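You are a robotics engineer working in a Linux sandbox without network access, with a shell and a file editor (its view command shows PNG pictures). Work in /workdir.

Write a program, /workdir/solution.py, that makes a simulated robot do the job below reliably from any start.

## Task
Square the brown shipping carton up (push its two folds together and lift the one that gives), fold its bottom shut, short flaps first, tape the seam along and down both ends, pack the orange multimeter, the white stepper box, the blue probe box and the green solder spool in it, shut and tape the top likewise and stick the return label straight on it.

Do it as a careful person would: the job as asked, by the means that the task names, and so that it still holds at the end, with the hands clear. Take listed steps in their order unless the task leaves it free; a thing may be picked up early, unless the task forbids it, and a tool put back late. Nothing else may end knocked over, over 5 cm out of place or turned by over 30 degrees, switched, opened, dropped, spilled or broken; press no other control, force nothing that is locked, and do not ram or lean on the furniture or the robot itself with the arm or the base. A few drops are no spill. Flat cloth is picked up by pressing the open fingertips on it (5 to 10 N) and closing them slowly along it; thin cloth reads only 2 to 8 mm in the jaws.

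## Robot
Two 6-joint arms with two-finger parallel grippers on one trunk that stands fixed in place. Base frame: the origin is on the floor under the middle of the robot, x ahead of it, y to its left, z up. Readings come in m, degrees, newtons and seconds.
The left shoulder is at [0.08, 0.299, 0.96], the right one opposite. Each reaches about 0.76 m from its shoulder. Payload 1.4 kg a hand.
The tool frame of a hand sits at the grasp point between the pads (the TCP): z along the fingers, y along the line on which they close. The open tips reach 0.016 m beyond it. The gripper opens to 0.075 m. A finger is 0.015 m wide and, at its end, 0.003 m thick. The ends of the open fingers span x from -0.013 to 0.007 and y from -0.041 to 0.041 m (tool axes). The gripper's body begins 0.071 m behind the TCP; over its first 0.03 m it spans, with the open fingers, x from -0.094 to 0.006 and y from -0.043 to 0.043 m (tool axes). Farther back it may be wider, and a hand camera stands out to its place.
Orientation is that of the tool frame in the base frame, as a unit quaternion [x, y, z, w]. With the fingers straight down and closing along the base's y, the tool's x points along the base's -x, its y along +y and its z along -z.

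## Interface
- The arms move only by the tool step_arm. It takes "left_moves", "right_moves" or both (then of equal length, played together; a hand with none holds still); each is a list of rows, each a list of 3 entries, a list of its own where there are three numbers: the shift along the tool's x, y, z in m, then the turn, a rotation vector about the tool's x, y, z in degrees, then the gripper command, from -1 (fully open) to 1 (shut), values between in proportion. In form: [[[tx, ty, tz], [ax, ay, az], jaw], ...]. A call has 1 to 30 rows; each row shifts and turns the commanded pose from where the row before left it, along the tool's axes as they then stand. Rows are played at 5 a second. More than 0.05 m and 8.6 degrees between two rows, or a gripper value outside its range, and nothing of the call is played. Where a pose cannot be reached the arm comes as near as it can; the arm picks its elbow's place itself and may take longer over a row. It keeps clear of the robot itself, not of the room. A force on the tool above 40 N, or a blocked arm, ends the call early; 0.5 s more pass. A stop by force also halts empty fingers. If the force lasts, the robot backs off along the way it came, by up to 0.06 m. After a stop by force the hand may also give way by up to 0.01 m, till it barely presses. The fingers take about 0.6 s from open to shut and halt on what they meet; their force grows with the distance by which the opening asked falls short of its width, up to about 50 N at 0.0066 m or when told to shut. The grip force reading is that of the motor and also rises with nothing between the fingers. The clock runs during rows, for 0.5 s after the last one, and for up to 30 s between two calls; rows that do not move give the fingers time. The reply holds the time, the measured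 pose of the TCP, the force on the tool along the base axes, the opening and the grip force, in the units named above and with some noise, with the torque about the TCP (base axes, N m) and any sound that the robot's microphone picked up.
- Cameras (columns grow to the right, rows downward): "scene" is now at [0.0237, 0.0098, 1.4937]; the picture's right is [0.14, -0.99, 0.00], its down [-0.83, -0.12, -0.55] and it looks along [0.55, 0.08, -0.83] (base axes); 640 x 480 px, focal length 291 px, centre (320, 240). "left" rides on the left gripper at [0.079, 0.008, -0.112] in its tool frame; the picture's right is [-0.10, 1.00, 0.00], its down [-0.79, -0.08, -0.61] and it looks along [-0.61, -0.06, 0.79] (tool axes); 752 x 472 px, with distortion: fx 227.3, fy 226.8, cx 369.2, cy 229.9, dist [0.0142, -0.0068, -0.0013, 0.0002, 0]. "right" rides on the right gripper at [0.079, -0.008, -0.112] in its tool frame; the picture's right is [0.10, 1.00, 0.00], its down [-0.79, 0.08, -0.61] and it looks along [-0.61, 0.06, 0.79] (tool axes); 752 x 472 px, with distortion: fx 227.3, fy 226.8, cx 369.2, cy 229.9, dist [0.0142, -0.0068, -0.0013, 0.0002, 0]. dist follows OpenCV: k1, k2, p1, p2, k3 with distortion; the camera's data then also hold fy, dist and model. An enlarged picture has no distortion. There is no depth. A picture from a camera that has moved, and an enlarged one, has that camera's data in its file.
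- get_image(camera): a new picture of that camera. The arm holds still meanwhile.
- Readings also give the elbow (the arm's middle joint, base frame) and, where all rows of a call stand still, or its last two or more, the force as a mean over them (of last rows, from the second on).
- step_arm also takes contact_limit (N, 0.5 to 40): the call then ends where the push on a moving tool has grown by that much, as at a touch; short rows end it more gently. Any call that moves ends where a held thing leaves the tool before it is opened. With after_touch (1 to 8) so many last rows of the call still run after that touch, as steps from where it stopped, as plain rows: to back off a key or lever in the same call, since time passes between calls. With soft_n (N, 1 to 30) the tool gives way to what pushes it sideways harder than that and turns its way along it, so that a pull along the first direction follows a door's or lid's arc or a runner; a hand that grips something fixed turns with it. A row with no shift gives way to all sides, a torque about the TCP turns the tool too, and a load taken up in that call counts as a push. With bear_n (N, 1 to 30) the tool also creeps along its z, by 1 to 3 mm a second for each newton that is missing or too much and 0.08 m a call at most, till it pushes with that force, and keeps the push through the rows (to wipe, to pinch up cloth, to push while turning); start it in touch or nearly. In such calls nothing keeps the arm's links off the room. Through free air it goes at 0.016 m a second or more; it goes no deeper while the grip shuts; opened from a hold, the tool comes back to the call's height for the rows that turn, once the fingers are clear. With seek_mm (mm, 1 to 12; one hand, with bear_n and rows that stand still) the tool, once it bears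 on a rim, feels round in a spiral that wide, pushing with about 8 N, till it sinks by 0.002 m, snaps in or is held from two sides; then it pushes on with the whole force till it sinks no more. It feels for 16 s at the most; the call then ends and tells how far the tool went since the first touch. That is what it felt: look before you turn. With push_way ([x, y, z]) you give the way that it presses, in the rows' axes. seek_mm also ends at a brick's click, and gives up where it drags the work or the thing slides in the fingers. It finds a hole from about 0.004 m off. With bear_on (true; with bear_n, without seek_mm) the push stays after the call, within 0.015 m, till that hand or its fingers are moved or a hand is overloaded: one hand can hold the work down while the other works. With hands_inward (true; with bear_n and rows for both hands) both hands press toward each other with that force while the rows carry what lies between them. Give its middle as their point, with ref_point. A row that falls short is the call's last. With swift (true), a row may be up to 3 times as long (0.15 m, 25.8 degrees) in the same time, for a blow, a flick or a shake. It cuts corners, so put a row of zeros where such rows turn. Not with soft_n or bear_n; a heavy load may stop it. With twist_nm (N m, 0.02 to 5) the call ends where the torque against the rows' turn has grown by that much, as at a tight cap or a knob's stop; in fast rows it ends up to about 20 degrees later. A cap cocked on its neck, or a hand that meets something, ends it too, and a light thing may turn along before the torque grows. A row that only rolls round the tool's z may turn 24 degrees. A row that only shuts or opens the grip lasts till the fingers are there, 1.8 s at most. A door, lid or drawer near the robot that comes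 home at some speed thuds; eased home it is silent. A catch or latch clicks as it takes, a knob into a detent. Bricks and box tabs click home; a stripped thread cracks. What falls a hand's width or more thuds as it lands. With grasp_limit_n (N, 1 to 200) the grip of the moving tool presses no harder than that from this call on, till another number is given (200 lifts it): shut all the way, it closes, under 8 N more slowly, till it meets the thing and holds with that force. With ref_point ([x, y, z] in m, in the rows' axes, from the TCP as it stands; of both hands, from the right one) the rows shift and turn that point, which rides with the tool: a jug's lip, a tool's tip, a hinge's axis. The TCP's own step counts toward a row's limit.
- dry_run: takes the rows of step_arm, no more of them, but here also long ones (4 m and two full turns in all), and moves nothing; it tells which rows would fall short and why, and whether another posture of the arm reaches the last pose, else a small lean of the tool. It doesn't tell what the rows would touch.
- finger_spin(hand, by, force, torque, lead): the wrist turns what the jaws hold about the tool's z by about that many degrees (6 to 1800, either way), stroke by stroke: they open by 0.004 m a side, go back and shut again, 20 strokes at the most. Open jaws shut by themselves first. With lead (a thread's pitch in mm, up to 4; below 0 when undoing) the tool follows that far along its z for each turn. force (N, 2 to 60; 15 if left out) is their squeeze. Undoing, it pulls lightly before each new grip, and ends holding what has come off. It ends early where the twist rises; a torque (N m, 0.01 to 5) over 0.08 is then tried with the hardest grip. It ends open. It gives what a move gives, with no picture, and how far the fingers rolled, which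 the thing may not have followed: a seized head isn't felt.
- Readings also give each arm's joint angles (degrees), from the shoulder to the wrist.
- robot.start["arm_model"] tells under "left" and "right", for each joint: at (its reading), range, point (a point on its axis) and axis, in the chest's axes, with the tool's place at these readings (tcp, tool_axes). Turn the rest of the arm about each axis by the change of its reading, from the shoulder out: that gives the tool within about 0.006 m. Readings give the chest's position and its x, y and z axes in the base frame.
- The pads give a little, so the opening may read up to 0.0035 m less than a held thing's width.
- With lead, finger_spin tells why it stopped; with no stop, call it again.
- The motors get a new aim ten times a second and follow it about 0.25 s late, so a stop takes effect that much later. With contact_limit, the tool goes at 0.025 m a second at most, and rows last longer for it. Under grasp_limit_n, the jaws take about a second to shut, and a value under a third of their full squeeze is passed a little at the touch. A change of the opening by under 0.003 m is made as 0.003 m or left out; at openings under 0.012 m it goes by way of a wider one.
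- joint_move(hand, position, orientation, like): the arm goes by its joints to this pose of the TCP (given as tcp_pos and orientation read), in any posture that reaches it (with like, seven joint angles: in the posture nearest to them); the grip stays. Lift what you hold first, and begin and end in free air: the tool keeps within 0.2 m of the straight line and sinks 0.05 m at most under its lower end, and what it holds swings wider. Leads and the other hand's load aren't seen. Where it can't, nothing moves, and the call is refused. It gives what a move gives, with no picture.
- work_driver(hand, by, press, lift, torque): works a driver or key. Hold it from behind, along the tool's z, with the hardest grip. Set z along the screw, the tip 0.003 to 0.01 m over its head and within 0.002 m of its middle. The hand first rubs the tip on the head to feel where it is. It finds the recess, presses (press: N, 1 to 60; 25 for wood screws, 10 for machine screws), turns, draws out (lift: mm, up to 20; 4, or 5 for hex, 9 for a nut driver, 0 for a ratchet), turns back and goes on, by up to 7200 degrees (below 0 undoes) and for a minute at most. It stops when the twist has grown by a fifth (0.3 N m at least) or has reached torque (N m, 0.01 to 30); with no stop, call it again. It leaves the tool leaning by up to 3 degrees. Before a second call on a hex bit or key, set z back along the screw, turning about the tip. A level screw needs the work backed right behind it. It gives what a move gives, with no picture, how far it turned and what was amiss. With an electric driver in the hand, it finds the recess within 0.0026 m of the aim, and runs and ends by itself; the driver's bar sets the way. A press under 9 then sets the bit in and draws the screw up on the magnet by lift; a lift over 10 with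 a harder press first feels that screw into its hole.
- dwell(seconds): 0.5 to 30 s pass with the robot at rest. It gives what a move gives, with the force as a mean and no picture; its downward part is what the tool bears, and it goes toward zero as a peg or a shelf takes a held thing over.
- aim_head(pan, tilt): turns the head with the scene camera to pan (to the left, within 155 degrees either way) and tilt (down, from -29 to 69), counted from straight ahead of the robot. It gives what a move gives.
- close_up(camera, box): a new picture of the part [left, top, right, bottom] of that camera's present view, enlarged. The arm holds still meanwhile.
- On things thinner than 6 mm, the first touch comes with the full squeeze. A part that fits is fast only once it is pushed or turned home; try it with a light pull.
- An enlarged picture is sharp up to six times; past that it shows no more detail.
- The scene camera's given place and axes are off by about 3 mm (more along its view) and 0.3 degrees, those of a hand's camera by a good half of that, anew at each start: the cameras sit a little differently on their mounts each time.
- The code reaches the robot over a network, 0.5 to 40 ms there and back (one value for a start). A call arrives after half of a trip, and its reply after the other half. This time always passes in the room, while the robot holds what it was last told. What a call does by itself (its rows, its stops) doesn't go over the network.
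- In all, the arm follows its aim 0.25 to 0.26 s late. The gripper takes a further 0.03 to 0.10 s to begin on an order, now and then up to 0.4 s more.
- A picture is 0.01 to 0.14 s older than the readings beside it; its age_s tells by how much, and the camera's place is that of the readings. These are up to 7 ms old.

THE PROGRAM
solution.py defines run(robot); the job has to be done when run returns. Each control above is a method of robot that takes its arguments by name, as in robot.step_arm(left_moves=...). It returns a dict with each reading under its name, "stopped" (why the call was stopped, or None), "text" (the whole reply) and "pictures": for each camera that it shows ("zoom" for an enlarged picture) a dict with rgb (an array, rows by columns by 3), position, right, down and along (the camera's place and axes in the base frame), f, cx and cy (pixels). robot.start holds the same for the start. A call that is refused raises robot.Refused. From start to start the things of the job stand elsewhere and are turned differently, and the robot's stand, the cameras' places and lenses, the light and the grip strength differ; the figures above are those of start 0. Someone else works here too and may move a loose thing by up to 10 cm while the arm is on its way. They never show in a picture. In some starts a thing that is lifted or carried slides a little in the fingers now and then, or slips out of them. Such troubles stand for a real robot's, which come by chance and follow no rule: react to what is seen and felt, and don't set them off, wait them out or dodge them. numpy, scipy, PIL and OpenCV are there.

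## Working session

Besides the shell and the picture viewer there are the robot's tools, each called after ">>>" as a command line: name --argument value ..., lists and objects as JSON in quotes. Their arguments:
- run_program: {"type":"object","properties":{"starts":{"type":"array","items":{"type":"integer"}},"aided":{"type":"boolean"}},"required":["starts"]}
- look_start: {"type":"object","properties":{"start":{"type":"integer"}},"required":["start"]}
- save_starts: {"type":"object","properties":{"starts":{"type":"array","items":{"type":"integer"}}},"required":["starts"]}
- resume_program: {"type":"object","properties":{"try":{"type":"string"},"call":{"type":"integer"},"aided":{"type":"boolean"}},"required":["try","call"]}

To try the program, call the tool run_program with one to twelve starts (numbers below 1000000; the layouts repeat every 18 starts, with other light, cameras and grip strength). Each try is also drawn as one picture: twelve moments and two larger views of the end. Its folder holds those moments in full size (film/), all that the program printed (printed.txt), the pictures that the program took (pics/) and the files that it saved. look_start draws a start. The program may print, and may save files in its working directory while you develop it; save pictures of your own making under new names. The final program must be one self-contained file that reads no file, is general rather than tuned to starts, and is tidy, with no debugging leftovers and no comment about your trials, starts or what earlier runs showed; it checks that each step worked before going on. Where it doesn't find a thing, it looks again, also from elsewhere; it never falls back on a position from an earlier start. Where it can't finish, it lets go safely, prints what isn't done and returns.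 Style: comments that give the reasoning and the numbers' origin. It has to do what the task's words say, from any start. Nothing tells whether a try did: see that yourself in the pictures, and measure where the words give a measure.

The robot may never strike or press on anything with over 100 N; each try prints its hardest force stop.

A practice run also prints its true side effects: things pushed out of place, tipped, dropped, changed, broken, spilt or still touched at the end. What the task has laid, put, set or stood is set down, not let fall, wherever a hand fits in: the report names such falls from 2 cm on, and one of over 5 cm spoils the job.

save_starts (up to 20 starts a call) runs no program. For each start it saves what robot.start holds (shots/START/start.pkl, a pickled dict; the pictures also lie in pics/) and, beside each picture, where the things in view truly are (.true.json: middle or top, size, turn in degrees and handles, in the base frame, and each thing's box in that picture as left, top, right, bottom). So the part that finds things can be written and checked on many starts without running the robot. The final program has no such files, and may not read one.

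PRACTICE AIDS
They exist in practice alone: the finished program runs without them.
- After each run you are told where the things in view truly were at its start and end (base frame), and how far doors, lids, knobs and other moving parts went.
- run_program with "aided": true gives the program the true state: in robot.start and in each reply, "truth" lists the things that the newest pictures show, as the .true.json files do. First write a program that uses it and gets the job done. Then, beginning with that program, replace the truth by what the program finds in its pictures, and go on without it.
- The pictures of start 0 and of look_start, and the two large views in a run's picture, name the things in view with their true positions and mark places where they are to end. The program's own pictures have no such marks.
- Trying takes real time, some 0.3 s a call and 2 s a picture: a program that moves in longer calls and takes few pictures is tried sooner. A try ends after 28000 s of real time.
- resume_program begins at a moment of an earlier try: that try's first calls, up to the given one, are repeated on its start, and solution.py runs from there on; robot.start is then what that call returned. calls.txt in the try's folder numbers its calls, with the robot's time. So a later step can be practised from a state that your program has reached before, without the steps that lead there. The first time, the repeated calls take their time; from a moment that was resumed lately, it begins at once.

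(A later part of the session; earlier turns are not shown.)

View /workdir/pics/m.png

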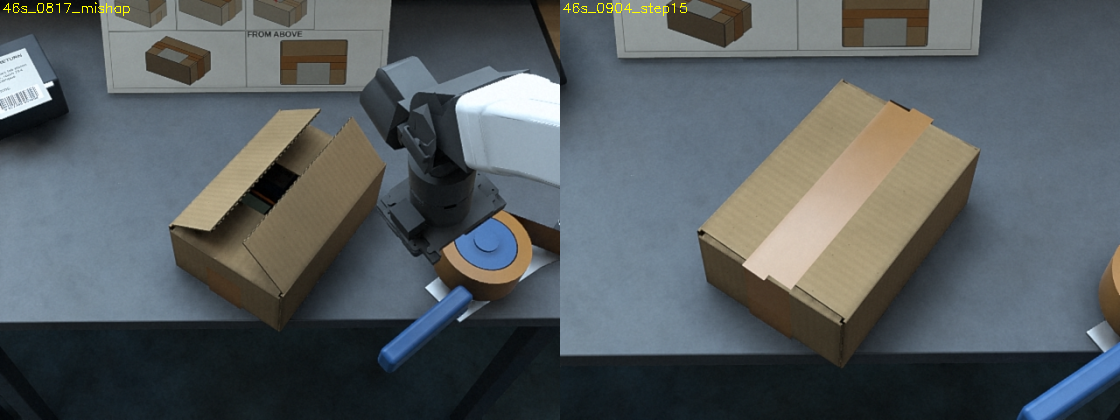

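```bash
cd /workdir && cat src/kin.py src/carton.py src/shape.py
```

```text
from contextlib import suppress
from copy import copy
from dataclasses import dataclass, replace
from functools import cache, cached_property, partial
from itertools import product

import cv2
import numpy as np
from scipy.spatial.distance import cdist
from scipy.spatial.transform import Rotation

AHEAD, LEFT, UP = np.eye(3)
SIDE = {"left": 1.0, "right": -1.0}


def vec(*values):
    return np.array(values, float)


def unit(v):
    return np.asarray(v, float) / np.linalg.norm(v)


def rot(axis, degrees):
    return cv2.Rodrigues(unit(axis) * np.radians(degrees))[0]


def rotvec(R):
    return np.degrees(Rotation.from_matrix(R).as_rotvec())


def wrap(angle, period=360.0):
    return (angle + period / 2) % period - period / 2


def pose(p=(0, 0, 0), R=None):
    T = np.eye(4)
    T[:3, 3] = p
    if R is not None:
        T[:3, :3] = R
    return T


def inv(T):
    return pose(-T[:3, :3].T @ T[:3, 3], T[:3, :3].T)


def apply(T, points):
    return np.asarray(points, float) @ T[:3, :3].T + T[:3, 3]


def shifted(T, shift):
    return pose(shift) @ T


def backed(T, distance):
    """The tool drawn back along its fingers."""
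    return T @ pose(-distance * UP)


def axes(z, x):
    """Tool axes with the fingers along z and the camera's side (+x) as near to x as may be."""
    z = unit(z)
    x = unit(np.asarray(x, float) - z * (z @ np.asarray(x, float)))
    return np.column_stack([x, np.cross(z, x), z])


def blend(A, B, s):
    turn = Rotation.from_matrix(A[:3, :3].T @ B[:3, :3]).as_rotvec()
    return pose(A[:3, 3] + s * (B[:3, 3] - A[:3, 3]), A[:3, :3] @ Rotation.from_rotvec(turn * s).as_matrix())


# Link lengths and joint ranges, read from robot.start["arm_model"] (the same for both arms).
UPPER_ARM, FOREARM, FOREARM_RISE, WRIST_LINK, HAND, HAND_OFFSET = 0.264, 0.245, 0.060, 0.074, 0.1663, 0.044
SHOULDER_Z, YAW_AXIS_X, YAW_AXIS_Y, SHOULDER_AHEAD = 0.96, 0.06, 0.30, 0.02
JOINT_LOW = vec(-148, -88, 2, -88, 2, -118)
JOINT_HIGH = vec(173, 118, 175, 88, 178, 118)


def links(hand, q):
    """Frames of the six joints (each after its turn) and of the tool, for joint angles q."""
    s = SIDE[hand]
    steps = [((YAW_AXIS_X, s * YAW_AXIS_Y, SHOULDER_Z), (0, 0, -s), q[0]),
             ((SHOULDER_AHEAD, 0, 0), (0, 1, 0), q[1]),
             ((0, 0, UPPER_ARM), (0, 1, 0), q[2] - 90),
             ((FOREARM, 0, FOREARM_RISE), (0, 1, 0), q[3]),
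             ((WRIST_LINK, 0, 0), (0, 0, s), q[4] - 90),
             ((0, 0, 0), (-s, 0, 0), q[5])]
    T, frames = np.eye(4), []
    for offset, axis, angle in steps:
        T = T @ pose(offset, rot(axis, angle))
        frames.append(T)
    frames.append(T @ pose((HAND, 0, -HAND_OFFSET), axes((1, 0, 0), (0, 0, -1))))
    return frames


def solve_joints(hand, T):
    """Joint angles (elbow up) for a tool pose, and their least distance from a limit in degrees."""
    s = SIDE[hand]
    R = T[:3, :3]
    wrist = apply(T, (-HAND_OFFSET, 0, -HAND)) - vec(YAW_AXIS_X, s * YAW_AXIS_Y, SHOULDER_Z)
    yaw = np.degrees(np.arctan2(wrist[1], wrist[0]))
    back = rot(UP, -yaw)
    z = back @ R[:, 2]
    pitch = np.degrees(np.arctan2(-z[2], z[0]))
    pitch += 360 * (pitch < -120)
    swing = np.degrees(np.arcsin(np.clip(z[1], -1, 1)))
    x = (rot((0, 1, 0), pitch) @ rot(UP, swing)).T @ back @ R[:, 0]
    roll = np.degrees(np.arctan2(x[1], -x[2]))
    ahead = np.hypot(*wrist[:2]) - SHOULDER_AHEAD - WRIST_LINK * np.cos(np.radians(pitch))
    above = wrist[2] + WRIST_LINK * np.sin(np.radians(pitch))
    fore, reach = np.hypot(FOREARM, FOREARM_RISE), np.hypot(ahead, above)
    cos_elbow = (reach ** 2 - UPPER_ARM ** 2 - fore ** 2) / (2 * UPPER_ARM * fore)
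    bend = np.arccos(np.clip(cos_elbow, -1, 1))
    q2 = np.degrees(np.arctan2(ahead, above) - np.arctan2(fore * np.sin(bend), UPPER_ARM + fore * np.cos(bend)))
    q3 = np.degrees(bend + np.arctan2(FOREARM_RISE, FOREARM))
    q = vec(-s * yaw, q2, q3, pitch - q2 - q3 + 90, 90 + s * swing, -s * roll)
    stretch = np.degrees(bend) - 15 if cos_elbow < 1 else -15 - 1000 * (reach - UPPER_ARM - fore)
    return q, min(np.min(q - JOINT_LOW), np.min(JOINT_HIGH - q), stretch)


def joint_torques(hand, q, point, force):
    """The torque at each joint (N m) that makes the tool exert a force at a point given in the tool frame."""
    frames, s = links(hand, q), SIDE[hand]
    at = apply(frames[-1], point)
    own_axes = ((0, 0, -s), (0, 1, 0), (0, 1, 0), (0, 1, 0), (0, 0, s), (-s, 0, 0))
    return np.array([(T[:3, :3] @ axis) @ np.cross(at - T[:3, 3], force) for T, axis in zip(frames, own_axes)])
from body import *

# The carton, measured to the middle of its card: half length, half width, wall height, flap length, card thickness.
HALF_L, HALF_W, WALL, FLAP, CARD = 0.1115, 0.0768, 0.091, 0.076, 0.0035
# The short flaps hinge one card lower than the long ones.
SHORT_DROP = 0.004
# The skew of the flat carton, whose walls lie on each other.
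FLAT = -88.0
# Each wall and its flap are named by where they stand; this is the way out of the carton there.
OUT = {"far": AHEAD, "near": -AHEAD, "left": LEFT, "right": -LEFT}


@dataclass
class Carton:
    """The carton as a tube that may shear. Its frame T lies in the middle of the rim that is being worked on, with y
    along the seam and z out of that end: upwards, or towards the robot while it lies on its near wall."""
    x: float
    y: float
    yaw: float
    skew: float = 0.0  # degrees from square; below 0 the far wall stands to the right of the near one
    lying: bool = False
    under: float = 0.0  # the flaps of the other end; a flap is at 0 in line with its wall and at 90 when shut
    far: float = 0.0
    near: float = 0.0
    left: float = 0.0
    right: float = 0.0
    colour, turns = "card", 180

    @property
    def T(self):
        if self.lying:
            height = CARD / 2 + HALF_W * np.cos(np.radians(self.skew))
            return pose((self.x, self.y, TABLE + height), rot(UP, self.yaw) @ rot(LEFT, -90)) @ pose(WALL / 2 * UP)
        return pose((self.x, self.y, TABLE + WALL + (CARD / 2 if self.under else FLAP)), rot(UP, self.yaw))

    def way(self, x=0.0, y=0.0, z=0.0):
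        return self.T[:3, :3] @ vec(x, y, z)

    def flap(self, name, angle=0.0):
        """A frame in the middle of the hinge with z along the flap, in the carton's own axes where the flap is upright."""
        shear, out = rot(UP, self.skew), OUT[name]
        hinge = pose(HALF_W * shear @ out) if out[0] else pose(HALF_L * out - SHORT_DROP * UP, shear)
        return self.T @ hinge @ pose(R=rot(np.cross(out, UP), angle))

    def on_flap(self, name, angle, r, off=0.0, along=0.0):
        """The point r from the hinge, off the flap's middle plane outwards, and along the hinge from its middle."""
        return apply(self.flap(name, angle), r * UP + off * OUT[name] + along * np.abs(np.cross(UP, OUT[name])))

    def blocks(self):
        blocks = []
        for name, out in OUT.items():
            flat = vec(CARD, 2 * HALF_L, 0) if out[0] else vec(2 * HALF_W, CARD, 0)
            drop, slots = (0.0, -0.009 * LEFT) if out[0] else (SHORT_DROP, -0.009 * AHEAD)
            lower_hinge = self.flap(name) @ pose((2 * drop - WALL) * UP, rot(np.cross(out, UP), 180 - self.under))
            blocks += [Block(name + " wall", self.flap(name) @ pose((drop - WALL / 2) * UP), flat + (WALL - 2 * drop) * UP),
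                       Block(name + " flap", self.flap(name, getattr(self, name)) @ pose(FLAP / 2 * UP), flat + slots + FLAP * UP),
                       Block(name + " lower flap", lower_hinge @ pose(FLAP / 2 * UP), flat + slots + FLAP * UP)]
        return blocks

    def marks(self):
        return [(block, 1) for block in self.blocks()]


def leaning(frame, tip, toward_y, toward_x=0.0, roll=0.0, own=TIP):
    """A hand over tip (a base-frame point) with its jaws along the frame's x and its camera towards y, then rolled and leant."""
    R = frame[:3, :3] @ rot(LEFT, toward_x) @ rot(AHEAD, -toward_y) @ axes(-UP, LEFT) @ rot(UP, roll)
    return pose(np.asarray(tip, float) - R @ own, R)
from find import *


def note(rig, **changes):
    """Tell the world model what has just been done to the carton."""
    rig.world["carton"] = replace(rig.world["carton"], **changes)
    return rig.world["carton"]


def work_place(rig, ahead, left, yaw):
    return dict(x=rig.place[0] + ahead, y=rig.place[1] + left, yaw=yaw)


def taping_place(rig):
    """The seam points at the right arm's wrist here, so that the gun can follow it with its handle upright."""
    return work_place(rig, 0, 0, 55.0)


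def tumble_place(rig):
    """Where the carton is turned over: far enough out for level hands, short of the leaflet."""
    return dict(x=min(0.5, rig.world["leaflet"].x - 0.1), y=-0.02, yaw=0.0)


def between(box, place, share):
    return replace(box, **{key: getattr(box, key) + share * (value - getattr(box, key)) for key, value in place.items()})


def middle(box):
    return box.T @ pose(-WALL / 2 * UP)


def tumbled(box, pitch, depth, lift):
    """The middle of a carton that is pitched forwards and would, without the lift, just touch the table."""
    low = depth * abs(np.cos(np.radians(pitch))) + (HALF_W + CARD / 2) * abs(np.sin(np.radians(pitch)))
    return pose((box.x, box.y, TABLE + low + lift), rot(UP, box.yaw) @ rot(LEFT, pitch))


def hover(rig, plan):
    """Bring the hands to the poses and openings that plan(carton) gives. The carton may be moved meanwhile."""
    for _ in range(4):
        poses = plan(rig.world["carton"])
        for hand, (T, width) in poses.items():
            rig.arm[hand].push_at = TIP
            travel(rig, hand, T, jaw_for(width))
        if not carton_moved(rig):
            return rig.world["carton"]
        park(rig, *poses)
        see_carton(rig)
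    raise Failed("the carton does not stay in its place")


def pinch(rig, hand, grasp, back, opening=0.04):
    """Take a flap between the jaws at grasp(carton), coming in against back (in the carton's axes)."""
    box = hover(rig, lambda box: {hand: (shifted(grasp(box), box.way(*back)), opening)})
    rig.reach({hand: grasp(box)}, speed=0.015)
    need(0.0012 < rig.shut(hand) < 0.006, "the %s hand has missed its flap" % hand)
    return box


def let_go(rig, hand, back, opening=0.03):
    rig.press({hand: NO_PUSH}, 2)
    rig.open(hand, opening)
    draw_back(rig, hand, back, speed=0.02)


def lift_off(rig, hand, back):
    start = rig.goal(hand)
    rig.move({hand: [shifted(start, 0.003 * UP)] * 2}, push={hand: NO_PUSH})
    rig.move({hand: shifted(start, back)})


def slide(rig, hand, place):
    """Take the carton, held by a flap, across the table; 3 mm of lift keep its edges from catching."""
    box = rig.world["carton"]
    own = inv(box.T) @ rig.goal(hand)
    path = [between(box, place, share).T @ own for share in np.linspace(0, 1, 7)]
    rig.press({hand: NO_PUSH}, 2)
    rig.move({hand: [shifted(T, 0.003 * UP) for T in path] + path[-1:]}, speed=0.008, turn=3)
    rig.settle(hand)
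    note(rig, **place)
    return see_carton(rig)


# Squaring. The left fingertips stand on the table against the left fold; the upper tip of the slightly open right
# hand goes into the groove of the right fold, which is the one that can rise.
PRY_OPENING = 0.013
SQUARE_ENOUGH = 22  # degrees of skew that the short flaps take out as they are folded in
FOLD_TIP = {"left": vec(0.005, -0.003, 0.016), "right": vec(0.005, PRY_OPENING / 2 + 0.003, 0.016)}


def seat(box):
    """A frame on the table under the middle of the wall that the carton lies on."""
    return pose((box.x, box.y, TABLE), rot(UP, box.yaw)) @ pose(-HALF_W * np.sin(np.radians(box.skew)) * LEFT)


def at_fold(S, hand, style, y, z):
    along, lean, tilt = style
    R = S[:3, :3] @ rot(AHEAD, -SIDE[hand] * lean) @ rot(LEFT, -tilt) @ axes(-UP, -AHEAD)
    return pose(apply(S, (along, y, z)) - R @ FOLD_TIP[hand], R)


def fold_arc(angle):
    """Where the right fingertip is (across, up) when the right wall has risen by this angle."""
    return vec(-0.108 - 0.15 * np.cos(np.radians(angle)), 0.0035 + 0.15 * np.sin(np.radians(angle)))


def fold_start(box, hand):
    """Where the fingertip meets its fold (across, up)."""
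    return vec(0.106, 0.003) if hand == "left" else vec(-0.2615, 0.0095) if box.skew == FLAT else fold_arc(90 + box.skew)


def room_to_make(rig, box):
    """The creases spring back by some 55 degrees, so they are bent as far past square. To have room for that, the
    carton first goes this far to the right, to the end of the patch that it lay on."""
    x, y, _ = apply(seat(box), HALF_W * np.sin(np.radians(56)) * LEFT)
    return 0.0 if box.skew != FLAT and apart(replace(box, x=x, y=y, skew=56.0), on_top(rig.world, "carton")) > 0.01 else 0.11


def fold_ways(rig, box, hand):
    """The hand's ways to work at its fold: the place along the fold, its outward lean and its forward tilt."""
    shift = vec(room_to_make(rig, box), 0)
    stations = [fold_start(box, hand) + (0.015 * SIDE[hand], 0)] + {
        "left": [vec(0.1, 0.003), vec(0.1, 0.015) - shift],
        "right": [fold_arc(max(45, 90 + box.skew)), fold_arc(90), fold_arc(90) - shift, fold_arc(146) - shift]}[hand]
    return [(200 * abs(along) + 0.4 * abs(lean - 30) + 0.1 * abs(tilt - 30), hand, [at_fold(seat(box), hand, (along, lean, tilt), *p) for p in stations], (along, lean, tilt))
            for along, lean, tilt in product((0, -0.02), (30, 23), (30, 20, 40, 48))]


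def fold_styles(rig, box):
    styles = {hand: best_way(rig, fold_ways(rig, box, hand), PRY_OPENING, skip=("carton", "table")) for hand in HANDS}
    need(all(styles.values()), "there is no room at the carton's folds")
    return styles


def flat_place(rig):
    """Where the flat carton is best squared: straight, in the middle of the arms' reach, with room beside both folds."""
    box, others = rig.world["carton"], on_top(rig.world, "carton")
    tightest = min(0.006, apart(box, others))
    # The hands keep their poses relative to the carton wherever it lies.
    hands = [[(cost, moved_balls(inv(seat(box)) @ poses[0], hand_balls(hand, PRY_OPENING))) for cost, _, poses, _ in fold_ways(rig, box, hand)] for hand in HANDS]
    best = (np.inf, None)
    places = [(150 * abs(x - 0.48) + 40 * abs(y - 0.04) + 0.3 * abs(yaw), dict(x=x, y=y, yaw=yaw))
              for x, y, yaw in product(np.arange(0.42, 0.5, 0.015), np.arange(-0.07, 0.16, 0.0125), (0, -8, 8, -15, 15))]
    for cost, place in sorted(places, key=lambda pair: pair[0]):
        moved = replace(box, **place)
        cost += 1000 * max(0, 0.02 - apart(moved, others))
        for ways in hands:
            if cost < best[0]:
                cost += min(extra + 1000 * max(0, 0.01 - clearance(moved_balls(seat(moved), balls), others)) for extra, balls in ways)
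        if cost < best[0]:
            cost += 3000 * max(0, tightest - min(apart(between(box, place, share), others) for share in (0.15, 0.3, 0.6)))
            best = min(best, (cost, place), key=lambda pair: pair[0])
    return best[1]


def drag_flat(rig):
    """Pull the flat carton into place under the edges of the open pads, which grip it better than the table does.
    It takes a hand near each end to turn it."""
    def both(box, z=0.0):
        frame = pose((box.x, box.y, TABLE + 3 * CARD + z), rot(UP, box.yaw + 90))
        return {hand: leaning(frame, apply(frame, 0.14 * SIDE[hand] * AHEAD), 25, own=vec(0.004, 0, 0.016)) for hand in HANDS}

    for _ in range(3):
        box, place = rig.world["carton"], flat_place(rig)
        if same_place(box, replace(box, **place), 0.01, 4):
            break
        box = hover(rig, lambda box: {hand: (T, 0.03) for hand, T in both(box, 0.05).items()})
        rig.reach(both(box, 0.012))
        rig.move({hand: [T] * 3 for hand, T in both(box).items()}, speed=0.005, push=dict.fromkeys(HANDS, -6 * UP))
        # Friction takes some 3 N from each hand, by which the soft arm would fall short.
        path = [both(between(box, place, share)) for share in (0, 0.1, 0.4, 0.7, 1, 1)]
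        shifts = {hand: path[-1][hand][:3, 3] - path[0][hand][:3, 3] for hand in HANDS}
        rig.move({hand: [poses[hand] for poses in path[1:]] for hand in HANDS}, speed=0.008, turn=3,
                 push={hand: [3 * shift / max(0.01, np.linalg.norm(shift)) - 6 * UP] * 5 for hand, shift in shifts.items()})
        rig.press(dict.fromkeys(HANDS, -2 * UP))
        rig.move({hand: [shifted(T, up * UP) for up in (0.003, 0.003, 0.05)] for hand, T in path[-1].items()}, push=dict.fromkeys(HANDS, [NO_PUSH] * 3))
        note(rig, **place)
        park(rig, *HANDS)
        see_carton(rig, "skew", otherwise=box)


def square_up(rig):
    box = see_carton(rig, "skew")
    if abs(box.skew) < SQUARE_ENOUGH:
        return
    if box.skew == FLAT:
        drag_flat(rig)

    def tips(box, style, out, up):
        return {h: at_fold(seat(box), h, style[h], *(fold_start(box, h) + (SIDE[h] * out, up))) for h in HANDS}

    def squeeze(force, left_down, right_down):
        return {"left": S[:3, :3] @ vec(0, -force, -left_down), "right": S[:3, :3] @ vec(0, force, -right_down)}

    box = hover(rig, lambda box: {h: (T, PRY_OPENING * (h == "right")) for h, T in tips(box, fold_styles(rig, box), 0.016, 0.05).items()})
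    S, style, risen = seat(box), fold_styles(rig, box), 90 + box.skew
    for hand in HANDS:
        rig.arm[hand].push_at = FOLD_TIP[hand]
    rig.reach(tips(box, style, 0.015, 0.015), speed=0.015)
    rig.reach(tips(box, style, 0.015, 0.005))
    rig.move({h: [T] * 3 for h, T in tips(box, style, 0.014, 0).items()}, push=squeeze(0, 2, 2), may_stop=True)
    seated = tips(box, style, 0, 0)
    rig.move(seated, speed=0.003, push=squeeze(3, 2, 2), may_stop=True)
    # The fingertip snaps into the groove at about 5 N, which may set off a force stop. The flat creases then hold
    # until the squeeze is some 15 N with the fold lifted by a centimetre.
    for force, lift in ((5, 0), (6.5, 0), (8, 0), (8, 1), (11, 1), (13, 1), (15, 1), (17, 1), (19, 1)):
        if apply(inv(S) @ rig.at("right"), FOLD_TIP["right"])[2] < 0.022:
            rig.move({"left": [seated["left"]] * 4, "right": [shifted(seated["right"], 0.012 * lift * UP)] * 4}, push=squeeze(force, 6, 2 - 2 * lift), may_stop=True)
    # The squeeze has shifted the carton a little: the left fingertips tell where its fold is now.
    S = S @ pose((apply(inv(S) @ rig.at("left"), FOLD_TIP["left"])[1] - 0.1015) * LEFT)

    def swing_wall(angles, forces, left=None, bear=0.0, down=0.0):
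        # The push leads from the rising fold to the anchored one, so that the carton is neither lifted nor dragged.
        leads = [force * unit((0, 0.22 + 0.15 * np.cos(a), -0.15 * np.sin(a))) for a, force in zip(np.radians(angles), forces)]
        paths = {"right": [at_fold(S, "right", style["right"], *fold_arc(a)) for a in angles]}
        if left is not None:
            paths["left"] = [at_fold(S, "left", style["left"], *left)] * len(angles)
        rig.move(paths, speed=0.008, push={"right": [S[:3, :3] @ lead - down * UP for lead in leads],
                                           "left": [S[:3, :3] @ vec(0, -0.7 * lead[1], -bear) for lead in leads]})

    for angles in ((12, 12, 20, 20, 30), (45, 60, 75, 90, 90)):
        angles = np.maximum(angles, risen)
        swing_wall(angles, np.interp(angles, (12, 20, 30, 45, 60, 75), (16, 13, 9, 7, 5, 4)), (0.1005, 0.003), bear=6)
        note(rig, skew=angles[-1] - 90.0)
        note(rig, **dict(zip("xy", apply(S, HALF_W * np.sin(np.radians(angles[-1] - 90)) * LEFT))))
        need(see_carton(rig, "skew").skew + 90 > angles[-1] - 15, "the carton has not opened")
    swing_wall([90] * 2, [3] * 2, (0.1035, 0.003))
    swing_wall([90] * 2, [3] * 2, (0.1025, 0.015))
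    S = S @ pose(-room_to_make(rig, box) * LEFT)
    swing_wall([90] * 2, [3] * 2, (0.1005, 0.015))
    swing_wall([92] * 2, [2] * 2, down=5)
    rig.move({"left": [at_fold(S, "left", style["left"], *p) for p in ((0.12, 0.035), (0.2, 0.14), (0.24, 0.2))]}, push={"left": NO_PUSH})
    swing_wall((105, 120, 135, 146, 146, 146), [2] * 6, down=5)
    swing_wall((130, 115, 100), [0] * 3)
    # From about square on the fingertip rises off the fold, so that it does not draw the wall back with it.
    rig.move({"right": [at_fold(S, "right", style["right"], *(fold_arc(angle) + (0, lift))) for angle, lift in ((88, 0.008), (75, 0.025), (70, 0.07))]}, speed=0.008)
    note(rig, x=S[0, 3], y=S[1, 3], skew=-6.0)
    park(rig, *HANDS)
    need(abs(see_carton(rig, "skew").skew) < SQUARE_ENOUGH, "the carton has not stayed square")


def raising(box, place, hand, lean, pitch):
    """The grasp on the upper long flap of the lying carton, and the path that stands it up with that end on top.
    The hand comes pitched down a little; as its jaws shut, the carton tips by as much on its far edge."""
    def own(pitch):
        return inv(middle(box)) @ leaning(box.T, box.on_flap("far", 0, 0.045, 0, SIDE[hand] * (lean - 25) / 1000), SIDE[hand] * lean, pitch, 90 - 90 * SIDE[hand])

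    depth = WALL / 2 + (CARD / 2 if box.under else FLAP)
    edge = apply(middle(box), (-HALF_W - CARD / 2, 0, -depth))
    x, y, _ = edge + rot(box.way(y=1), pitch) @ (middle(box)[:3, 3] - edge)
    path = [tumbled(between(replace(box, x=x, y=y), place, min(1, 1.3 * share)), (pitch - 90) * (1 - share), depth,
                    0.025 * abs(np.sin(np.pi * share)) ** 0.6) @ own(0) for share in np.linspace(0, 1, 9)]
    grasp = shifted(middle(box) @ own(pitch), -0.003 * UP)
    return [shifted(grasp, box.way(0.012, 0.03 * SIDE[hand], 0.04)), grasp] + path


def stand_up(rig):
    box = see_carton(rig, "skew", otherwise=replace(rig.world["carton"], lying=False))
    if not box.lying:
        return
    place = work_place(rig, -0.015, 0.03, 0.0)
    ways = [(abs(pitch - 15) + 0.1 * abs(lean - 40), hand, raising(box, place, hand, lean, pitch), (hand, lean, pitch))
            for hand, lean, pitch in product(HANDS, (25, 35, 45, 55, 62), (10, 15, 20, 25))]
    way = best_way(rig, ways, 0.05, skip=("carton",))
    need(way, "no hand can raise the carton where it lies")
    hand = way[0]
    box = pinch(rig, hand, lambda box: raising(box, place, *way)[1], (0.012, 0.03 * SIDE[hand], 0.04), 0.05)
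    rig.move({hand: raising(box, place, *way)[2:]}, speed=0.01, turn=4)
    rig.settle(hand)
    let_go(rig, hand, note(rig, lying=False, **place).way(0, 0.02 * SIDE[hand], 0.06))
    park(rig, hand)
    need(not see_carton(rig, "skew", otherwise=replace(box, **place)).lying, "the carton has not stood up")


def clasp(rig, spot, pitches, places):
    """Squeeze the carton with 8 N at a spot (x, z from its middle) of both end walls, and take its middle through the
    places(carton). Each open hand, pitched by the first of the pitches that suits it, straddles an edge, so that it
    bears with its outer pad, which grips where the backs of the fingers would slide."""
    pads = {hand: vec(-0.0015, SIDE[hand] * MAX_OPENING / 2, 0.016) for hand in HANDS}

    def own(hand, pitch, out):
        R = rot(LEFT, pitch) @ rot(UP, -SIDE[hand] * 36) @ axes(AHEAD, -UP)
        return pose(vec(spot[0], 0, spot[1]) + rot(LEFT, pitch) @ vec(-0.4 * out, SIDE[hand] * (HALF_L + CARD / 2 + out), 0) - R @ pads[hand], R)

    def both(C, out):
        return {hand: C @ own(hand, pitch[hand], out) for hand in HANDS}

    pitch = {hand: best_way(rig, [(cost, hand, [C @ own(hand, angle, 0) for C in places(rig.world["carton"])], angle) for cost, angle in enumerate(pitches)],
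                            MAX_OPENING, skip=("carton",)) for hand in HANDS}
    need(all(pitch.values()), "the hands cannot clasp the carton")
    box = hover(rig, lambda box: {h: (shifted(T, 0.06 * UP), MAX_OPENING) for h, T in both(middle(box), 0.03).items()})
    path = places(box)
    for hand in HANDS:
        rig.arm[hand].push_at = pads[hand]
    rig.reach({h: [T, both(middle(box), 0.012)[h]] for h, T in both(middle(box), 0.025).items()}, speed=0.02)
    rig.move(both(middle(box), 0), speed=0.004)
    rig.press({h: -SIDE[h] * box.way(y=8) for h in HANDS}, 4)
    rig.move({h: [both(C, 0)[h] for C in path] for h in HANDS}, speed=0.008, turn=3, push={h: [-SIDE[h] * 8 * C[:3, 1] for C in path] for h in HANDS})
    rig.press(dict.fromkeys(HANDS, NO_PUSH), 4)
    rig.move(both(path[-1], 0.025), speed=0.008)
    rig.move({h: shifted(T, 0.08 * UP) for h, T in both(path[-1], 0.035).items()})


def swivel(rig, place):
    """Turn the shut carton on the table, and then shift it."""
    def places(box):
        turned = [replace(box, yaw=yaw) for yaw in np.linspace(box.yaw, place["yaw"], 6)]
        return [middle(b) for b in turned + [replace(box, **place)]]

    clasp(rig, (0.024 - HALF_W, 0.022), (60, 40, 30, 22), places)
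    note(rig, **place)
    park(rig, *HANDS)
    return see_carton(rig)


def in_taping_place(rig, within):
    return same_place(rig.world["carton"], Carton(**taping_place(rig)), within, 300 * within)


def bring_back(rig, within):
    """Put a carton that has no upright flap to be held by back in its place, should it have been moved."""
    see_carton(rig, "far", "near")
    if not in_taping_place(rig, within):
        swivel(rig, taping_place(rig))
        need(in_taping_place(rig, within), "the carton is not back in its place")


def tip_over(rig):
    """Lay the carton, taped end up, on its far side. Held near its near side, it swings up to 30 degrees ahead of the
    hands, so these turn by only 65 degrees and then let it down flat."""
    def tipped(box):
        return Carton(box.x - 0.04, box.y, box.yaw, -box.skew, lying=True, under=90)

    def places(box):
        steps = [(pitch, 0.02) for pitch in (0, 10, 20, 30, 45, 55, 65)] + [(65, 0), (65, -0.038)]
        return [tumbled(replace(box, x=box.x - 0.02 * pitch / 65), pitch, WALL / 2 + FLAP, lift) for pitch, lift in steps]

    box = rig.world["carton"]
    if box.lying or (box := see_carton(rig, otherwise=tipped(box))).lying:
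        return
    if not same_place(box, replace(box, **tumble_place(rig)), 0.03):
        need(abs(swivel(rig, tumble_place(rig)).yaw) < 12, "the carton has not turned")
    clasp(rig, (0.03 - HALF_W, -0.005), (15, 20, 25), places)
    box = rig.world["carton"]
    rig.world["carton"] = tipped(box)
    park(rig, *HANDS)
    need(see_carton(rig, otherwise=box).lying, "the carton has not tipped over")
```

```bash
cd /workdir && cat src/flaps.py src/pack.py src/label.py
```

```text
from shape import *


def crease_force(name, angle):
    """What a fingertip 0.06 m from the hinge has to push with; a crease is stiffest just before it breaks."""
    if name in ("far", "near"):
        return np.interp(angle, (0, 15, 30, 60, 90), (0, 7, 8, 5, 6))
    return 4.2 * min(1, angle / 12)


def push_flap(rig, hand, name, finger, angles, forces=None):
    """Take a flap through these angles with a fingertip, while the other hand pushes back as hard."""
    box, holder = rig.world["carton"], other(hand)
    forces = [crease_force(name, a) for a in angles] if forces is None else forces
    # The push stays flatter than the flap's normal, so that friction never drags the fingertip down to the hinge.
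    slopes = np.interp(angles, (0, 30, 60, 90, 180), (-5, 8, 45, 90, 180))
    pushes = np.array([-force * box.flap(name, slope)[:3, :3] @ OUT[name] for slope, force in zip(slopes, forces)])
    bearing = rig.arm[holder].push * UP
    rig.move({hand: [finger(box, a) for a in angles], holder: [rig.goal(holder)] * len(angles)}, speed=0.008,
             push={hand: pushes, holder: bearing - pushes * (1, 1, 0)})


def come_to_flap(rig, hand, finger, angle, width):
    """Bring the fingertip to just outside a flap that stands at this angle."""
    box = hover(rig, lambda box: {hand: (shifted(finger(box, angle, 0.03), 0.04 * UP), width)})
    rig.reach({hand: finger(box, angle, 0.022)})
    rig.move({hand: finger(box, angle, 0.008)}, speed=0.008)


def far_corner(box, angle=0.0):
    """The left hand on the left corner of the far flap, low enough to stay out of the right hand's way."""
    return leaning(box.flap("far", angle), box.on_flap("far", angle, 0.035, 0, 0.082), 62)


def crease_short(rig, hand):
    """Bend the short flap on this hand's side well into the carton; it springs back by half. A push from the side
    would shear the tube, so the fingers' slanted edges bear down on the flap's top edge and roll on it."""
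    contact = vec(-0.021, 0, 0.002)

    def fingers(box, angle):
        lean = np.interp(angle, (20, 60, 90, 128), (62, 47, 27, 0))
        return leaning(box.T, box.on_flap(hand, angle, FLAP, CARD / 2), SIDE[hand] * lean, 0, 90 + 105 * SIDE[hand], contact)

    def bend(angles, down, inward):
        pushes = [box.way(0, -SIDE[hand] * side, -force) for force, side in zip(down, inward)]
        rig.move({hand: [fingers(box, angle) for angle in angles]}, speed=0.006, turn=4, push={hand: pushes})

    box = hover(rig, lambda box: {hand: (shifted(fingers(box, 0), 0.04 * UP), 0.0)})
    rig.arm[hand].push_at = contact
    rig.reach({hand: shifted(fingers(box, 0), 0.008 * UP)})
    bend((0, 0, 0, 7, 15, 22, 30), (2, 4, 6, 7, 7, 6.5, 6), (0.5, 1, 1.5, 2, 2, 2, 1.5))
    bend((45, 60, 75, 90), (5, 4.5, 4, 4), (1, 0.7, 0.3, 0))
    # In the packed carton the fingertips would meet the things from 115 degrees on.
    deepest = 113 if box.under else 128
    bend((102, deepest, deepest), (4, 4, 4), (-0.3, -0.7, -0.7))
    bend((100, 80, 60), (1.5, 0, 0), (0, 0, 0))
    rig.move({hand: shifted(rig.goal(hand), box.way(0, 0.02 * SIDE[hand], 0.06))})
    note(rig, **{hand: deepest / 2})
    park(rig, hand)
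    need(getattr(see_carton(rig, "skew", otherwise=box), hand) > 45, "the %s short flap has not stayed bent" % hand)


def shut_short_flaps(rig):
    """Crease both short flaps, press them down and trap them under the far long flap."""
    if see_carton(rig, "skew").far > 20:
        return
    for hand in HANDS:
        if getattr(rig.world["carton"], hand) < 45:
            crease_short(rig, hand)
    pinch(rig, "left", far_corner, (0, 0.05, 0.03))
    slide(rig, "left", work_place(rig, -0.015, -0.01, 10.0))

    def bridge(box, z):
        # The fingers' slanted edges, laid level, span the gap between the two flaps.
        return leaning(box.T, apply(box.T, (-0.027, 0.056, z)), -40, own=vec(-0.008, 0, 0.016))

    see_carton(rig, "skew")
    box = hover(rig, lambda box: {"right": (bridge(box, 0.11), 0.0)})
    rig.arm["right"].push_at = vec(-0.05, 0, -0.02)
    rig.reach({"right": bridge(box, 0.05)})
    rig.move({"right": [bridge(box, -0.008)] * 3}, speed=0.008, push={"right": -6 * UP})
    if rig.miss("right")[2] > 0.008:
        rig.press({"right": -9 * UP})
    need(rig.miss("right")[2] < 0.012, "the short flaps have not gone down")
    rig.press({"left": -5 * UP}, 2)
    rig.move({"left": [far_corner(box, a) for a in (8, 15, 22, 30, 30, 40, 50)]}, speed=0.008, turn=4)
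    rig.move({"right": [bridge(box, 0.02), shifted(bridge(box, 0.13), box.way(-0.015))]}, speed=0.012, push={"right": NO_PUSH})
    note(rig, far=50.0, left=85.0, right=85.0)
    park(rig, "right")
    # From 72 degrees the far flap springs back to about 35, which still holds the short ones.
    rig.move({"left": [far_corner(box, a) for a in (58, 65, 72, 72)]}, speed=0.008, turn=4)
    rig.move({"left": [far_corner(box, a) for a in (60, 48, 36)]}, speed=0.01, push={"left": NO_PUSH})
    let_go(rig, "left", box.way(0, 0.05, 0.02), 0.02)
    note(rig, far=35.0)
    park(rig, "left")
    need(see_carton(rig, "far").far > 20, "the far flap has not stayed bent")


def lies_shut(rig, name):
    """Whether this long flap covers the gap between the short ones, where the carton's inside would look several
    times darker than the card beside it. If a hand hides the gap, nothing speaks against it."""
    box = rig.world["carton"]
    cam = look_at(rig, box.T[:3, 3], 0.12)
    free = in_view(rig, cam)
    gap, card = [cam.rgb[free & painted(cam, [(Block("patch", box.T @ pose(0.036 * OUT[name] + y * LEFT), (0.04, 0.03, 0)), 1)]), 0] for y in (-0.012, -0.075)]
    return min(len(gap), len(card)) < 200 or np.median(gap) > 0.45 * np.median(card)


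def shut_long_flaps(rig):
    """Turn the carton so that the seam suits the tape gun, and crease both long flaps flat."""
    box = see_carton(rig, "far", "near")
    upright = box.near < 20
    if upright:
        pinch(rig, "right", lambda box: leaning(box.flap("near", box.near), box.on_flap("near", box.near, 0.035), -7, 0, 180), (0, 0, 0.06))
        box = slide(rig, "right", taping_place(rig))
    else:
        bring_back(rig, 0.025)
    inner_tip = vec(0, -0.039, 0.016)

    def left_finger(box, angle, off=0.004):
        # The fingertip keeps 0.02 m from the flap's edge until the push is straight down.
        reach = np.interp(angle, (60, 75, 90), (0.056, 0.058, 0.062))
        return leaning(box.T, box.on_flap("far", angle, reach, off, 0.035), 46, np.interp(angle, (0, 90), (10, 25)), 0, inner_tip)

    def right_finger(box, angle, off=0.005):
        return leaning(box.T, box.on_flap("near", angle, np.interp(angle, (0, 45, 90), (0.051, 0.058, 0.054)), off), -12, -45, -90)

    # The near flap jams on the short ones unless the far flap holds them right down.
    come_to_flap(rig, "left", left_finger, min(box.far, 40) - 5, MAX_OPENING)
    rig.arm["left"].push_at = inner_tip
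    push_flap(rig, "left", "far", left_finger, (45, 60, 75, 90, 90), (1.5, 2.5, 4, 6, 6))
    # The outer finger comes up against the far wall, to take the push on the near flap.
    rig.press({"left": -10 * UP}, 2, jaws={"left": jaw_for(0.064)})
    need(abs(rig.miss("left")[2]) < 0.012, "the far flap has not gone down")
    note(rig, far=90.0, left=90.0, right=90.0)
    if upright:
        let_go(rig, "right", 0.07 * UP)
    come_to_flap(rig, "right", right_finger, max(0, box.near - 5), 0.0)
    need(lies_shut(rig, "far"), "the far flap has sprung back")
    for angles in ((0, 7, 15), (22, 30), (45, 60), (75, 90, 90)):
        if angles[-1] > box.near:
            push_flap(rig, "right", "near", right_finger, np.maximum(angles, box.near - 5))
    box = note(rig, far=50.0, near=42.0)
    rig.move({"right": [right_finger(box, a) for a in (70, 50, 40)] + [right_finger(box, 40, 0.04)]}, speed=0.01, push={"right": NO_PUSH})
    rig.move({"left": shifted(rig.goal("left"), box.way(0.02, 0, 0.08))}, speed=0.01, push={"left": NO_PUSH}, may_stop=True)
    park(rig, *HANDS)
    need(see_carton(rig, "far", "near").near > 30, "the near flap has not stayed bent")
from tape import *

# Each item's place on the carton's floor (x, y), the sideways lean that keeps the hand off the flaps there, and the
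# height from which it is let go so that the jaws have room to open.
SPOTS = {"multimeter": (0.034, 0.038, 20, 0.011), "stepper box": (-0.02, 0.04, -2, 0.01), "probe box": (0.036, -0.062, 18, 0.013), "spool": (-0.018, -0.042, 0, 0.012)}
# The hand fits into the carton only if it holds the item leaning away from its camera by about this much.
PACKING_LEANS = (-14, -12, -17)
GRASP_DEPTH = 0.014
# The probe box is taken this far from its middle so that it can reach the carton's end.
OFF_MIDDLE = {"probe box": 0.018}


def item_grasp(item, how):
    turn, lean, side, off_middle = how
    frame = item.T @ pose(R=rot(UP, turn))
    return leaning(frame, apply(frame, (0, -off_middle, item.size[2] - GRASP_DEPTH)), lean, side)


def packing_grasps(item):
    turns = range(0, 360, item.turns or 20)
    return list(product(turns, PACKING_LEANS, (0,), (OFF_MIDDLE.get(item.name, 0),)))


def opening_for(item):
    return min(MAX_OPENING, item.size[0] + 0.02)


def lifting(T):
    return [shifted(backed(T, back), 0.008 * UP) for back in (0, 0.02, 0.04, 0.065)]


def take_item(rig, hand, name):
    """Pick the item up, with a grasp fit for packing if there is one, and tell the grasp."""
    def best_of(item, grasps):
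        ways = [(0.1 * abs(how[1] - grasps[0][1]) + 0.5 * abs(how[2]) + 100 * abs(how[3]), hand, [item_grasp(item, how), *lifting(item_grasp(item, how))], how)
                for how in grasps]
        return best_way(rig, ways, opening_for(item), skip=(name, "table"))

    def choose(item):
        spare = 0.25 * item.size[1] * bool(item.turns)
        others = product(range(0, 360, item.turns or 20), (0, 10, 20, 30, 40, -20, -30), (0, -8, 8, -15, 15), {0, spare, -spare})
        how = best_of(item, packing_grasps(item)) or best_of(item, list(others))
        need(how, "the %s cannot be reached" % name)
        return how

    item, how = go_down_on(rig, hand, name, choose, item_grasp, opening_for(rig.world[name]))
    T = item_grasp(item, how)
    need(abs(rig.shut(hand) - item.size[0]) < 0.005, "the %s hand has missed the %s" % (hand, name))
    rig.arm[hand].hold(name, item.blocks(), T)
    rig.carried = item, how
    del rig.world[name]
    rig.move({hand: lifting(T)}, speed=0.015)
    return item, how


def still_held(rig, hand, item):
    need(abs(rig.width(hand) - item.size[0]) < 0.005, "the %s has slipped out" % item.name)


def lay_ready(rig, hand, item, how):
    """Set the item down where it can be taken again with a grasp that is fit for packing."""
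    ways, others = [], on_top(rig.world)
    for x, y, yaw in product(np.arange(0.3, 0.51, 0.025), np.arange(0.17, 0.46, 0.035), range(0, 360, 30)):
        moved = replace(item, x=x, y=SIDE[hand] * y, yaw=yaw)
        poses = [shifted(item_grasp(moved, grasp), up * UP) for grasp in (how, how[:1] + packing_grasps(item)[0][1:]) for up in (0, 0.06)]
        if on_table(rig, moved.x, moved.y, 0.04) and min(rig.arm[hand].margin(T) for T in poses) > 3 and apart(moved, others) > 0.02:
            ways.append((20 * np.hypot(moved.x - item.x, moved.y - item.y), hand, poses, moved))
    moved = best_way(rig, ways, opening_for(item), skip=("table",))
    need(moved, "there is no place to take the %s anew" % item.name)
    T = item_grasp(moved, how)
    travel(rig, hand, shifted(T, 0.05 * UP), speed=0.03)
    still_held(rig, hand, item)
    rig.reach({hand: shifted(T, 0.002 * UP)}, speed=0.015)
    rig.open(hand, item.size[0] + 0.012)
    rig.world[item.name] = moved
    rig.move({hand: backed(T, 0.06)})


def way_in(box, item, lean):
    """From high over the carton to the item's place. The hand is longer than the carton is wide and its plate is
    as wide, so it comes in lengthwise, leaning towards the robot at first to stay within the arm's reach."""
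    x, y, side, drop = SPOTS[item.name]
    end = np.sign(y)
    y -= end * OFF_MIDDLE.get(item.name, 0)
    z, over = 2 * CARD + item.size[2] - GRASP_DEPTH + drop, end * min(abs(y), 0.045)
    stations = ((0.02, over, 0.235, 32), (0.02, over, 0.18, 24), (0.015, over, 0.135, max(side, 14)), (0.7 * x, y, 0.085, side + 3), (x, y, z + 0.025, side), (x, y, z, side))
    return [leaning(box.T @ pose(R=rot(UP, 90 - 90 * end)), apply(box.T, (x, y, z - WALL)), lean, -end * side) for x, y, z, side in stations]


def set_down(rig, hand, item, above, place, aside):
    """Lower the item and let it go. If it lands on a neighbour, it is tried a little further aside."""
    for shift in (0.0, 0.005, 0.01):
        rig.reach({hand: shifted(above, shift * aside)}, speed=0.01, turn=4)
        rig.move({hand: [shifted(place, shift * aside)] * 3}, speed=0.006)
        if rig.miss(hand)[2] < 0.009:
            break
    still_held(rig, hand, item)
    for extra in (0.01, 0.02):
        rig.open(hand, min(MAX_OPENING, item.size[0] + extra))
        rig.move({hand: shifted(above, shift * aside)}, speed=0.008)
        # A tilted item may stick between the open jaws.
        if rig.shut(hand) < 0.005:
            return
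        rig.move({hand: shifted(place, shift * aside + 0.008 * UP)}, speed=0.006)
    raise Failed("the %s sticks in the hand" % item.name)


def turn_open_carton(rig, place):
    box = see_carton(rig)
    if abs(box.yaw - place["yaw"]) > 6 or np.hypot(box.x - place["x"], box.y - place["y"]) > 0.015:
        pinch(rig, "left", lambda box: leaning(box.T, box.on_flap("near", 0, 0.048), 20), (0, 0, 0.06))
        slide(rig, "left", place)
        let_go(rig, "left", 0.06 * UP)
        park(rig, "left")
        see_carton(rig)


def shows_inside(rig, name):
    """Whether a good part of the item's colour shows in the open carton, as a hand's camera sees it from above."""
    item, box = Item(0, 0, 0, name, ITEMS[name]), see_carton(rig)
    hand = "left" if box.yaw < 0 else "right"
    travel(rig, hand, leaning(box.T @ pose(R=rot(UP, 90 - 90 * SIDE[hand])), apply(box.T, (0.02, 0, 0.13)), 0, -SIDE[hand] * 28), OPEN)
    cam = rig.look(hand)
    park(rig, hand)
    view = top_view(cam, (box.x, box.y, TABLE + 0.035), 0.14, 0.001)
    tinted = tint(rig, view, item.colour, 0.001)[painted(view, [(patch(box.T, 0.035 - WALL, 2 * HALF_W, 2 * HALF_L), 1)])]
    # The least of them, the spool's rim, has some 1000 square millimetres.
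    return np.sum(tinted > max(0, np.median(tinted)) + 0.35) > 400


def pack(rig, name):
    try:
        hand = "left" if find(rig, name).y > 0 else "right"
    except Failed:
        need(shows_inside(rig, name), "the %s is nowhere to be seen" % name)
        print("the %s has fallen into the carton" % name)
        return
    # The carton's length has to lie across the arm for the wrist to turn either way in it.
    turn_open_carton(rig, work_place(rig, -0.005, 0.015, -37.0 * SIDE[hand]))
    item, how = take_item(rig, hand, name)
    if how not in packing_grasps(item):
        lay_ready(rig, hand, item, how)
        item, how = take_item(rig, hand, name)
        need(how in packing_grasps(item), "the %s cannot be held as the carton needs it" % name)
    box = hover(rig, lambda box: {hand: (way_in(box, item, how[1])[0], 0.0)})
    path = way_in(box, item, how[1])
    still_held(rig, hand, item)
    rig.reach({hand: path[1]}, speed=0.015)
    rig.move({hand: path[2:4]}, speed=0.012, turn=4)
    set_down(rig, hand, item, *path[4:], box.way(x=np.sign(SPOTS[name][0])))
    rig.move({hand: path[-3::-1]}, speed=0.015, turn=5)
    park(rig, hand)
from pack import *

# The fingertips take 13 mm of the label's free end; on the carton its middle lies this far to the far side of the seam.
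LABEL_TIP, LABEL_OFFSET = 0.044, 0.032
# A level hand is beyond the wrist's range, and its lower finger would lie on the carton.
LABEL_PITCH = 22
# Where the right hand holds the label down while the left lets go: on the half that has been laid first.
HELD_AT = (0.02, 0.0)


def flat_hand(frame, back, up, pitch, side):
    """Jaws one above the other, pointing along the frame's x and pitched down, their tips back from its origin."""
    R = frame[:3, :3] @ rot(LEFT, pitch) @ axes(AHEAD, side * LEFT)
    return pose(apply(frame, (-back, 0, up)) - R @ vec(-0.0015, 0, 0.016), R)


def label_spot(box):
    return box.T @ pose((LABEL_OFFSET, 0, CARD / 2), rot(UP, -90))


@dataclass
class HeldLabel:
    """The label as it hangs from the fingertips: shifted and turned between them, and drooping mostly near them."""
    tips: np.ndarray
    x: float = 0.0
    y: float = 0.0
    yaw: float = 0.0
    droop: float = 15.0
    colour = "white"

    @property
    def askew(self):
        return pose((self.x, self.y, 0), rot(UP, self.yaw))

    def marks(self):
        pinched, step = LABEL_LENGTH / 2 - LABEL_TIP, (LABEL_LENGTH / 2 + LABEL_TIP) / 6
        T = self.tips @ pose(R=rot(LEFT, LABEL_PITCH)) @ self.askew
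        marks = [(patch(T @ pose(-pinched / 2 * AHEAD), 0, pinched, LABEL_WIDTH), 1)]
        for share in -np.diff(np.linspace(1, 0, 7) ** 3):
            T = T @ pose(R=rot(LEFT, share * self.droop)) @ pose(step * AHEAD)
            marks.append((patch(T @ pose(-step / 2 * AHEAD), 0, step, LABEL_WIDTH), 1))
        return marks


class StuckLabel(Feeder):
    height = WALL + CARD


def take_label(rig):
    """Pinch the end that juts out of the feeder and peel the label off upwards."""
    def path(feeder, pitch, side):
        # The open jaws come in with the free end midway between them. They shut 7 mm higher, where their middle plane
        # passes through the peel bar, about which that end bends.
        stations = [(LABEL_TIP + 0.03, 0.0), (LABEL_TIP, 0.0), (LABEL_TIP, 0.007), (0.054, 0.02), (0.07, 0.045), (0.075, 0.09)]
        return [flat_hand(feeder.T, back, up, pitch, side) for back, up in stations]

    def before(feeder):
        ways = [(0.5 * (pitch - LABEL_PITCH) + side, "left", path(feeder, pitch, side), (pitch, side)) for pitch, side in product(range(LABEL_PITCH, 44, 3), (-1, 1))]
        chosen.append(best_way(rig, ways, 0.04, skip=("feeder",), enough=(8, 0.012)))
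        need(chosen[-1], "the label cannot be reached")
        return shifted(path(feeder, *chosen[-1])[0], 0.02 * UP)

    chosen = []
    find(rig, "feeder")
    poses = path(come_over(rig, "left", "feeder", before, 0.04), *chosen[-1])
    rig.reach({"left": poses[0]}, speed=0.015)
    rig.reach({"left": poses[1:3]}, speed=0.008)
    rig.shut("left")
    rig.move({"left": poses[3:]}, speed=0.006)
    rig.label_side = chosen[-1][1]
    hanging = Block("label", pose((0.004, 0, -0.03), rot(LEFT, 35)), (0.1, LABEL_WIDTH, 0.01))
    rig.arm["left"].hold("label", [hanging], flat_hand(np.eye(4), LABEL_TIP, 0, LABEL_PITCH, rig.label_side))


def see_held_label(rig):
    """Where the label's middle is from where a true grasp would have it."""
    label = HeldLabel(rig.at("left") @ inv(flat_hand(np.eye(4), 0, 0, LABEL_PITCH, rig.label_side)))
    cam = look_at(rig, label.tips[:3, 3], 0.2)
    known = in_view(rig, cam, loads=False) & ~painted(cam, [(rig.world["leaflet"].blocks()[0], 1)])
    label, agrees = refine(cam, tint(rig, cam, "white", 0.0006), known, label, dict(x=0.001, y=0.001, yaw=1.0, droop=2.0), 30)
    if agrees > 0.8:
        return pose(-LABEL_TIP * AHEAD) @ label.askew @ pose(LABEL_TIP * AHEAD)
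    if see_again(rig, "feeder"):
        rig.arm["left"].empty()
        raise Failed("the label has stayed on the feeder")
    return np.eye(4)


def on_label(label, style, place, z):
    """The right hand with its fingertips z above this place of the label."""
    return leaning(label @ pose(R=rot(UP, 90)), apply(label, (*place, z)), *style)


def dabbing_style(rig, label, places):
    ways = [(0.1 * abs(style[0] + 25) + 0.2 * abs(style[1]), "right", [on_label(label, style, place, z) for place in places for z in (0, 0.04)], style)
            for style in product((-25, -15, -35), (-10, -20, 0, -30), (180, 0))]
    style = best_way(rig, ways, skip=("carton",))
    need(style, "the right hand cannot press the label")
    rig.arm["right"].push_at = TIP
    return style


def dab(rig, finger):
    """Press with 6 N at finger(0), coming straight down."""
    rig.move({"right": [finger(0.025)] * 2}, speed=0.015)
    rig.move({"right": [finger(0.004)] + [finger(0)] * 4}, speed=0.007, push={"right": [NO_PUSH] + [-6 * UP] * 4})


def lay_label(rig):
    """Lower the label until its drooping end sticks, roll the rest down, hold it and draw the finger out."""
    def holding(back, up):
        return flat_hand(aim, back, up, LABEL_PITCH, rig.label_side)

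    if rig.arm["left"].held != "label":
        bring_back(rig, 0.05)
        take_label(rig)
    see_carton(rig)
    box = hover(rig, lambda box: {"left": (flat_hand(label_spot(box), 0.027, 0.085, LABEL_PITCH, rig.label_side), 0.0)})
    rig.settle("left")
    # The label may sit askew in the jaws: the hand is put off by as much the other way.
    aim = label_spot(box) @ inv(see_held_label(rig))
    style = dabbing_style(rig, label_spot(box), [HELD_AT])
    # The droop shortens the label by 17 mm, which the hand gives back as it comes down.
    rig.reach({"left": [holding(0.027, 0.085), holding(0.027, 0.068)]}, speed=0.008)
    rig.reach({"left": [holding(0.027, 0.055), holding(0.034, 0.04), holding(0.04, 0.025), holding(LABEL_TIP, 0.007)]}, speed=0.005)
    rig.arm["left"].empty()
    travel(rig, "right", on_label(label_spot(box), style, HELD_AT, 0.04), SHUT)
    dab(rig, partial(on_label, label_spot(box), style, HELD_AT))
    rig.open("left", 0.006)
    rig.move({"left": [holding(0.06, 0.011), holding(0.08, 0.02)]}, speed=0.004)
    rig.move({"left": holding(0.1, 0.08)})
    park(rig, "left")
    lift_off(rig, "right", 0.06 * UP)
    park(rig, "right")


def see_stuck_label(rig):
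    """The label's frame on the carton, and the degrees by which it is off the seam."""
    box = see_carton(rig)
    guess = StuckLabel(*label_spot(box)[:2, 3], box.yaw - 90)
    label, agrees = spot(rig, look_at(rig, guess.T[:3, 3], 0.15), "carton", guess, 0.03, near(guess), 20)
    need(agrees > GOOD_MATCH, "the label is not to be seen on the carton")
    return label.T, label.yaw - guess.yaw


def press_label(rig):
    label, _ = see_stuck_label(rig)
    # Two rows of places a fingertip's width apart, from the end that was laid first so that no fold is trapped.
    places = list(product(np.linspace(0.049, -0.049, 8), (-0.022, 0.022)))
    style = dabbing_style(rig, label, places)
    travel(rig, "right", on_label(label, style, places[0], 0.04), SHUT)
    for place in places:
        dab(rig, partial(on_label, label, style, place))
        lift_off(rig, "right", 0.025 * UP)
    rig.move({"right": shifted(rig.goal("right"), 0.05 * UP)})
    park(rig, "right")
    print("the label is %.1f degrees off the seam" % abs(see_stuck_label(rig)[1]))
```

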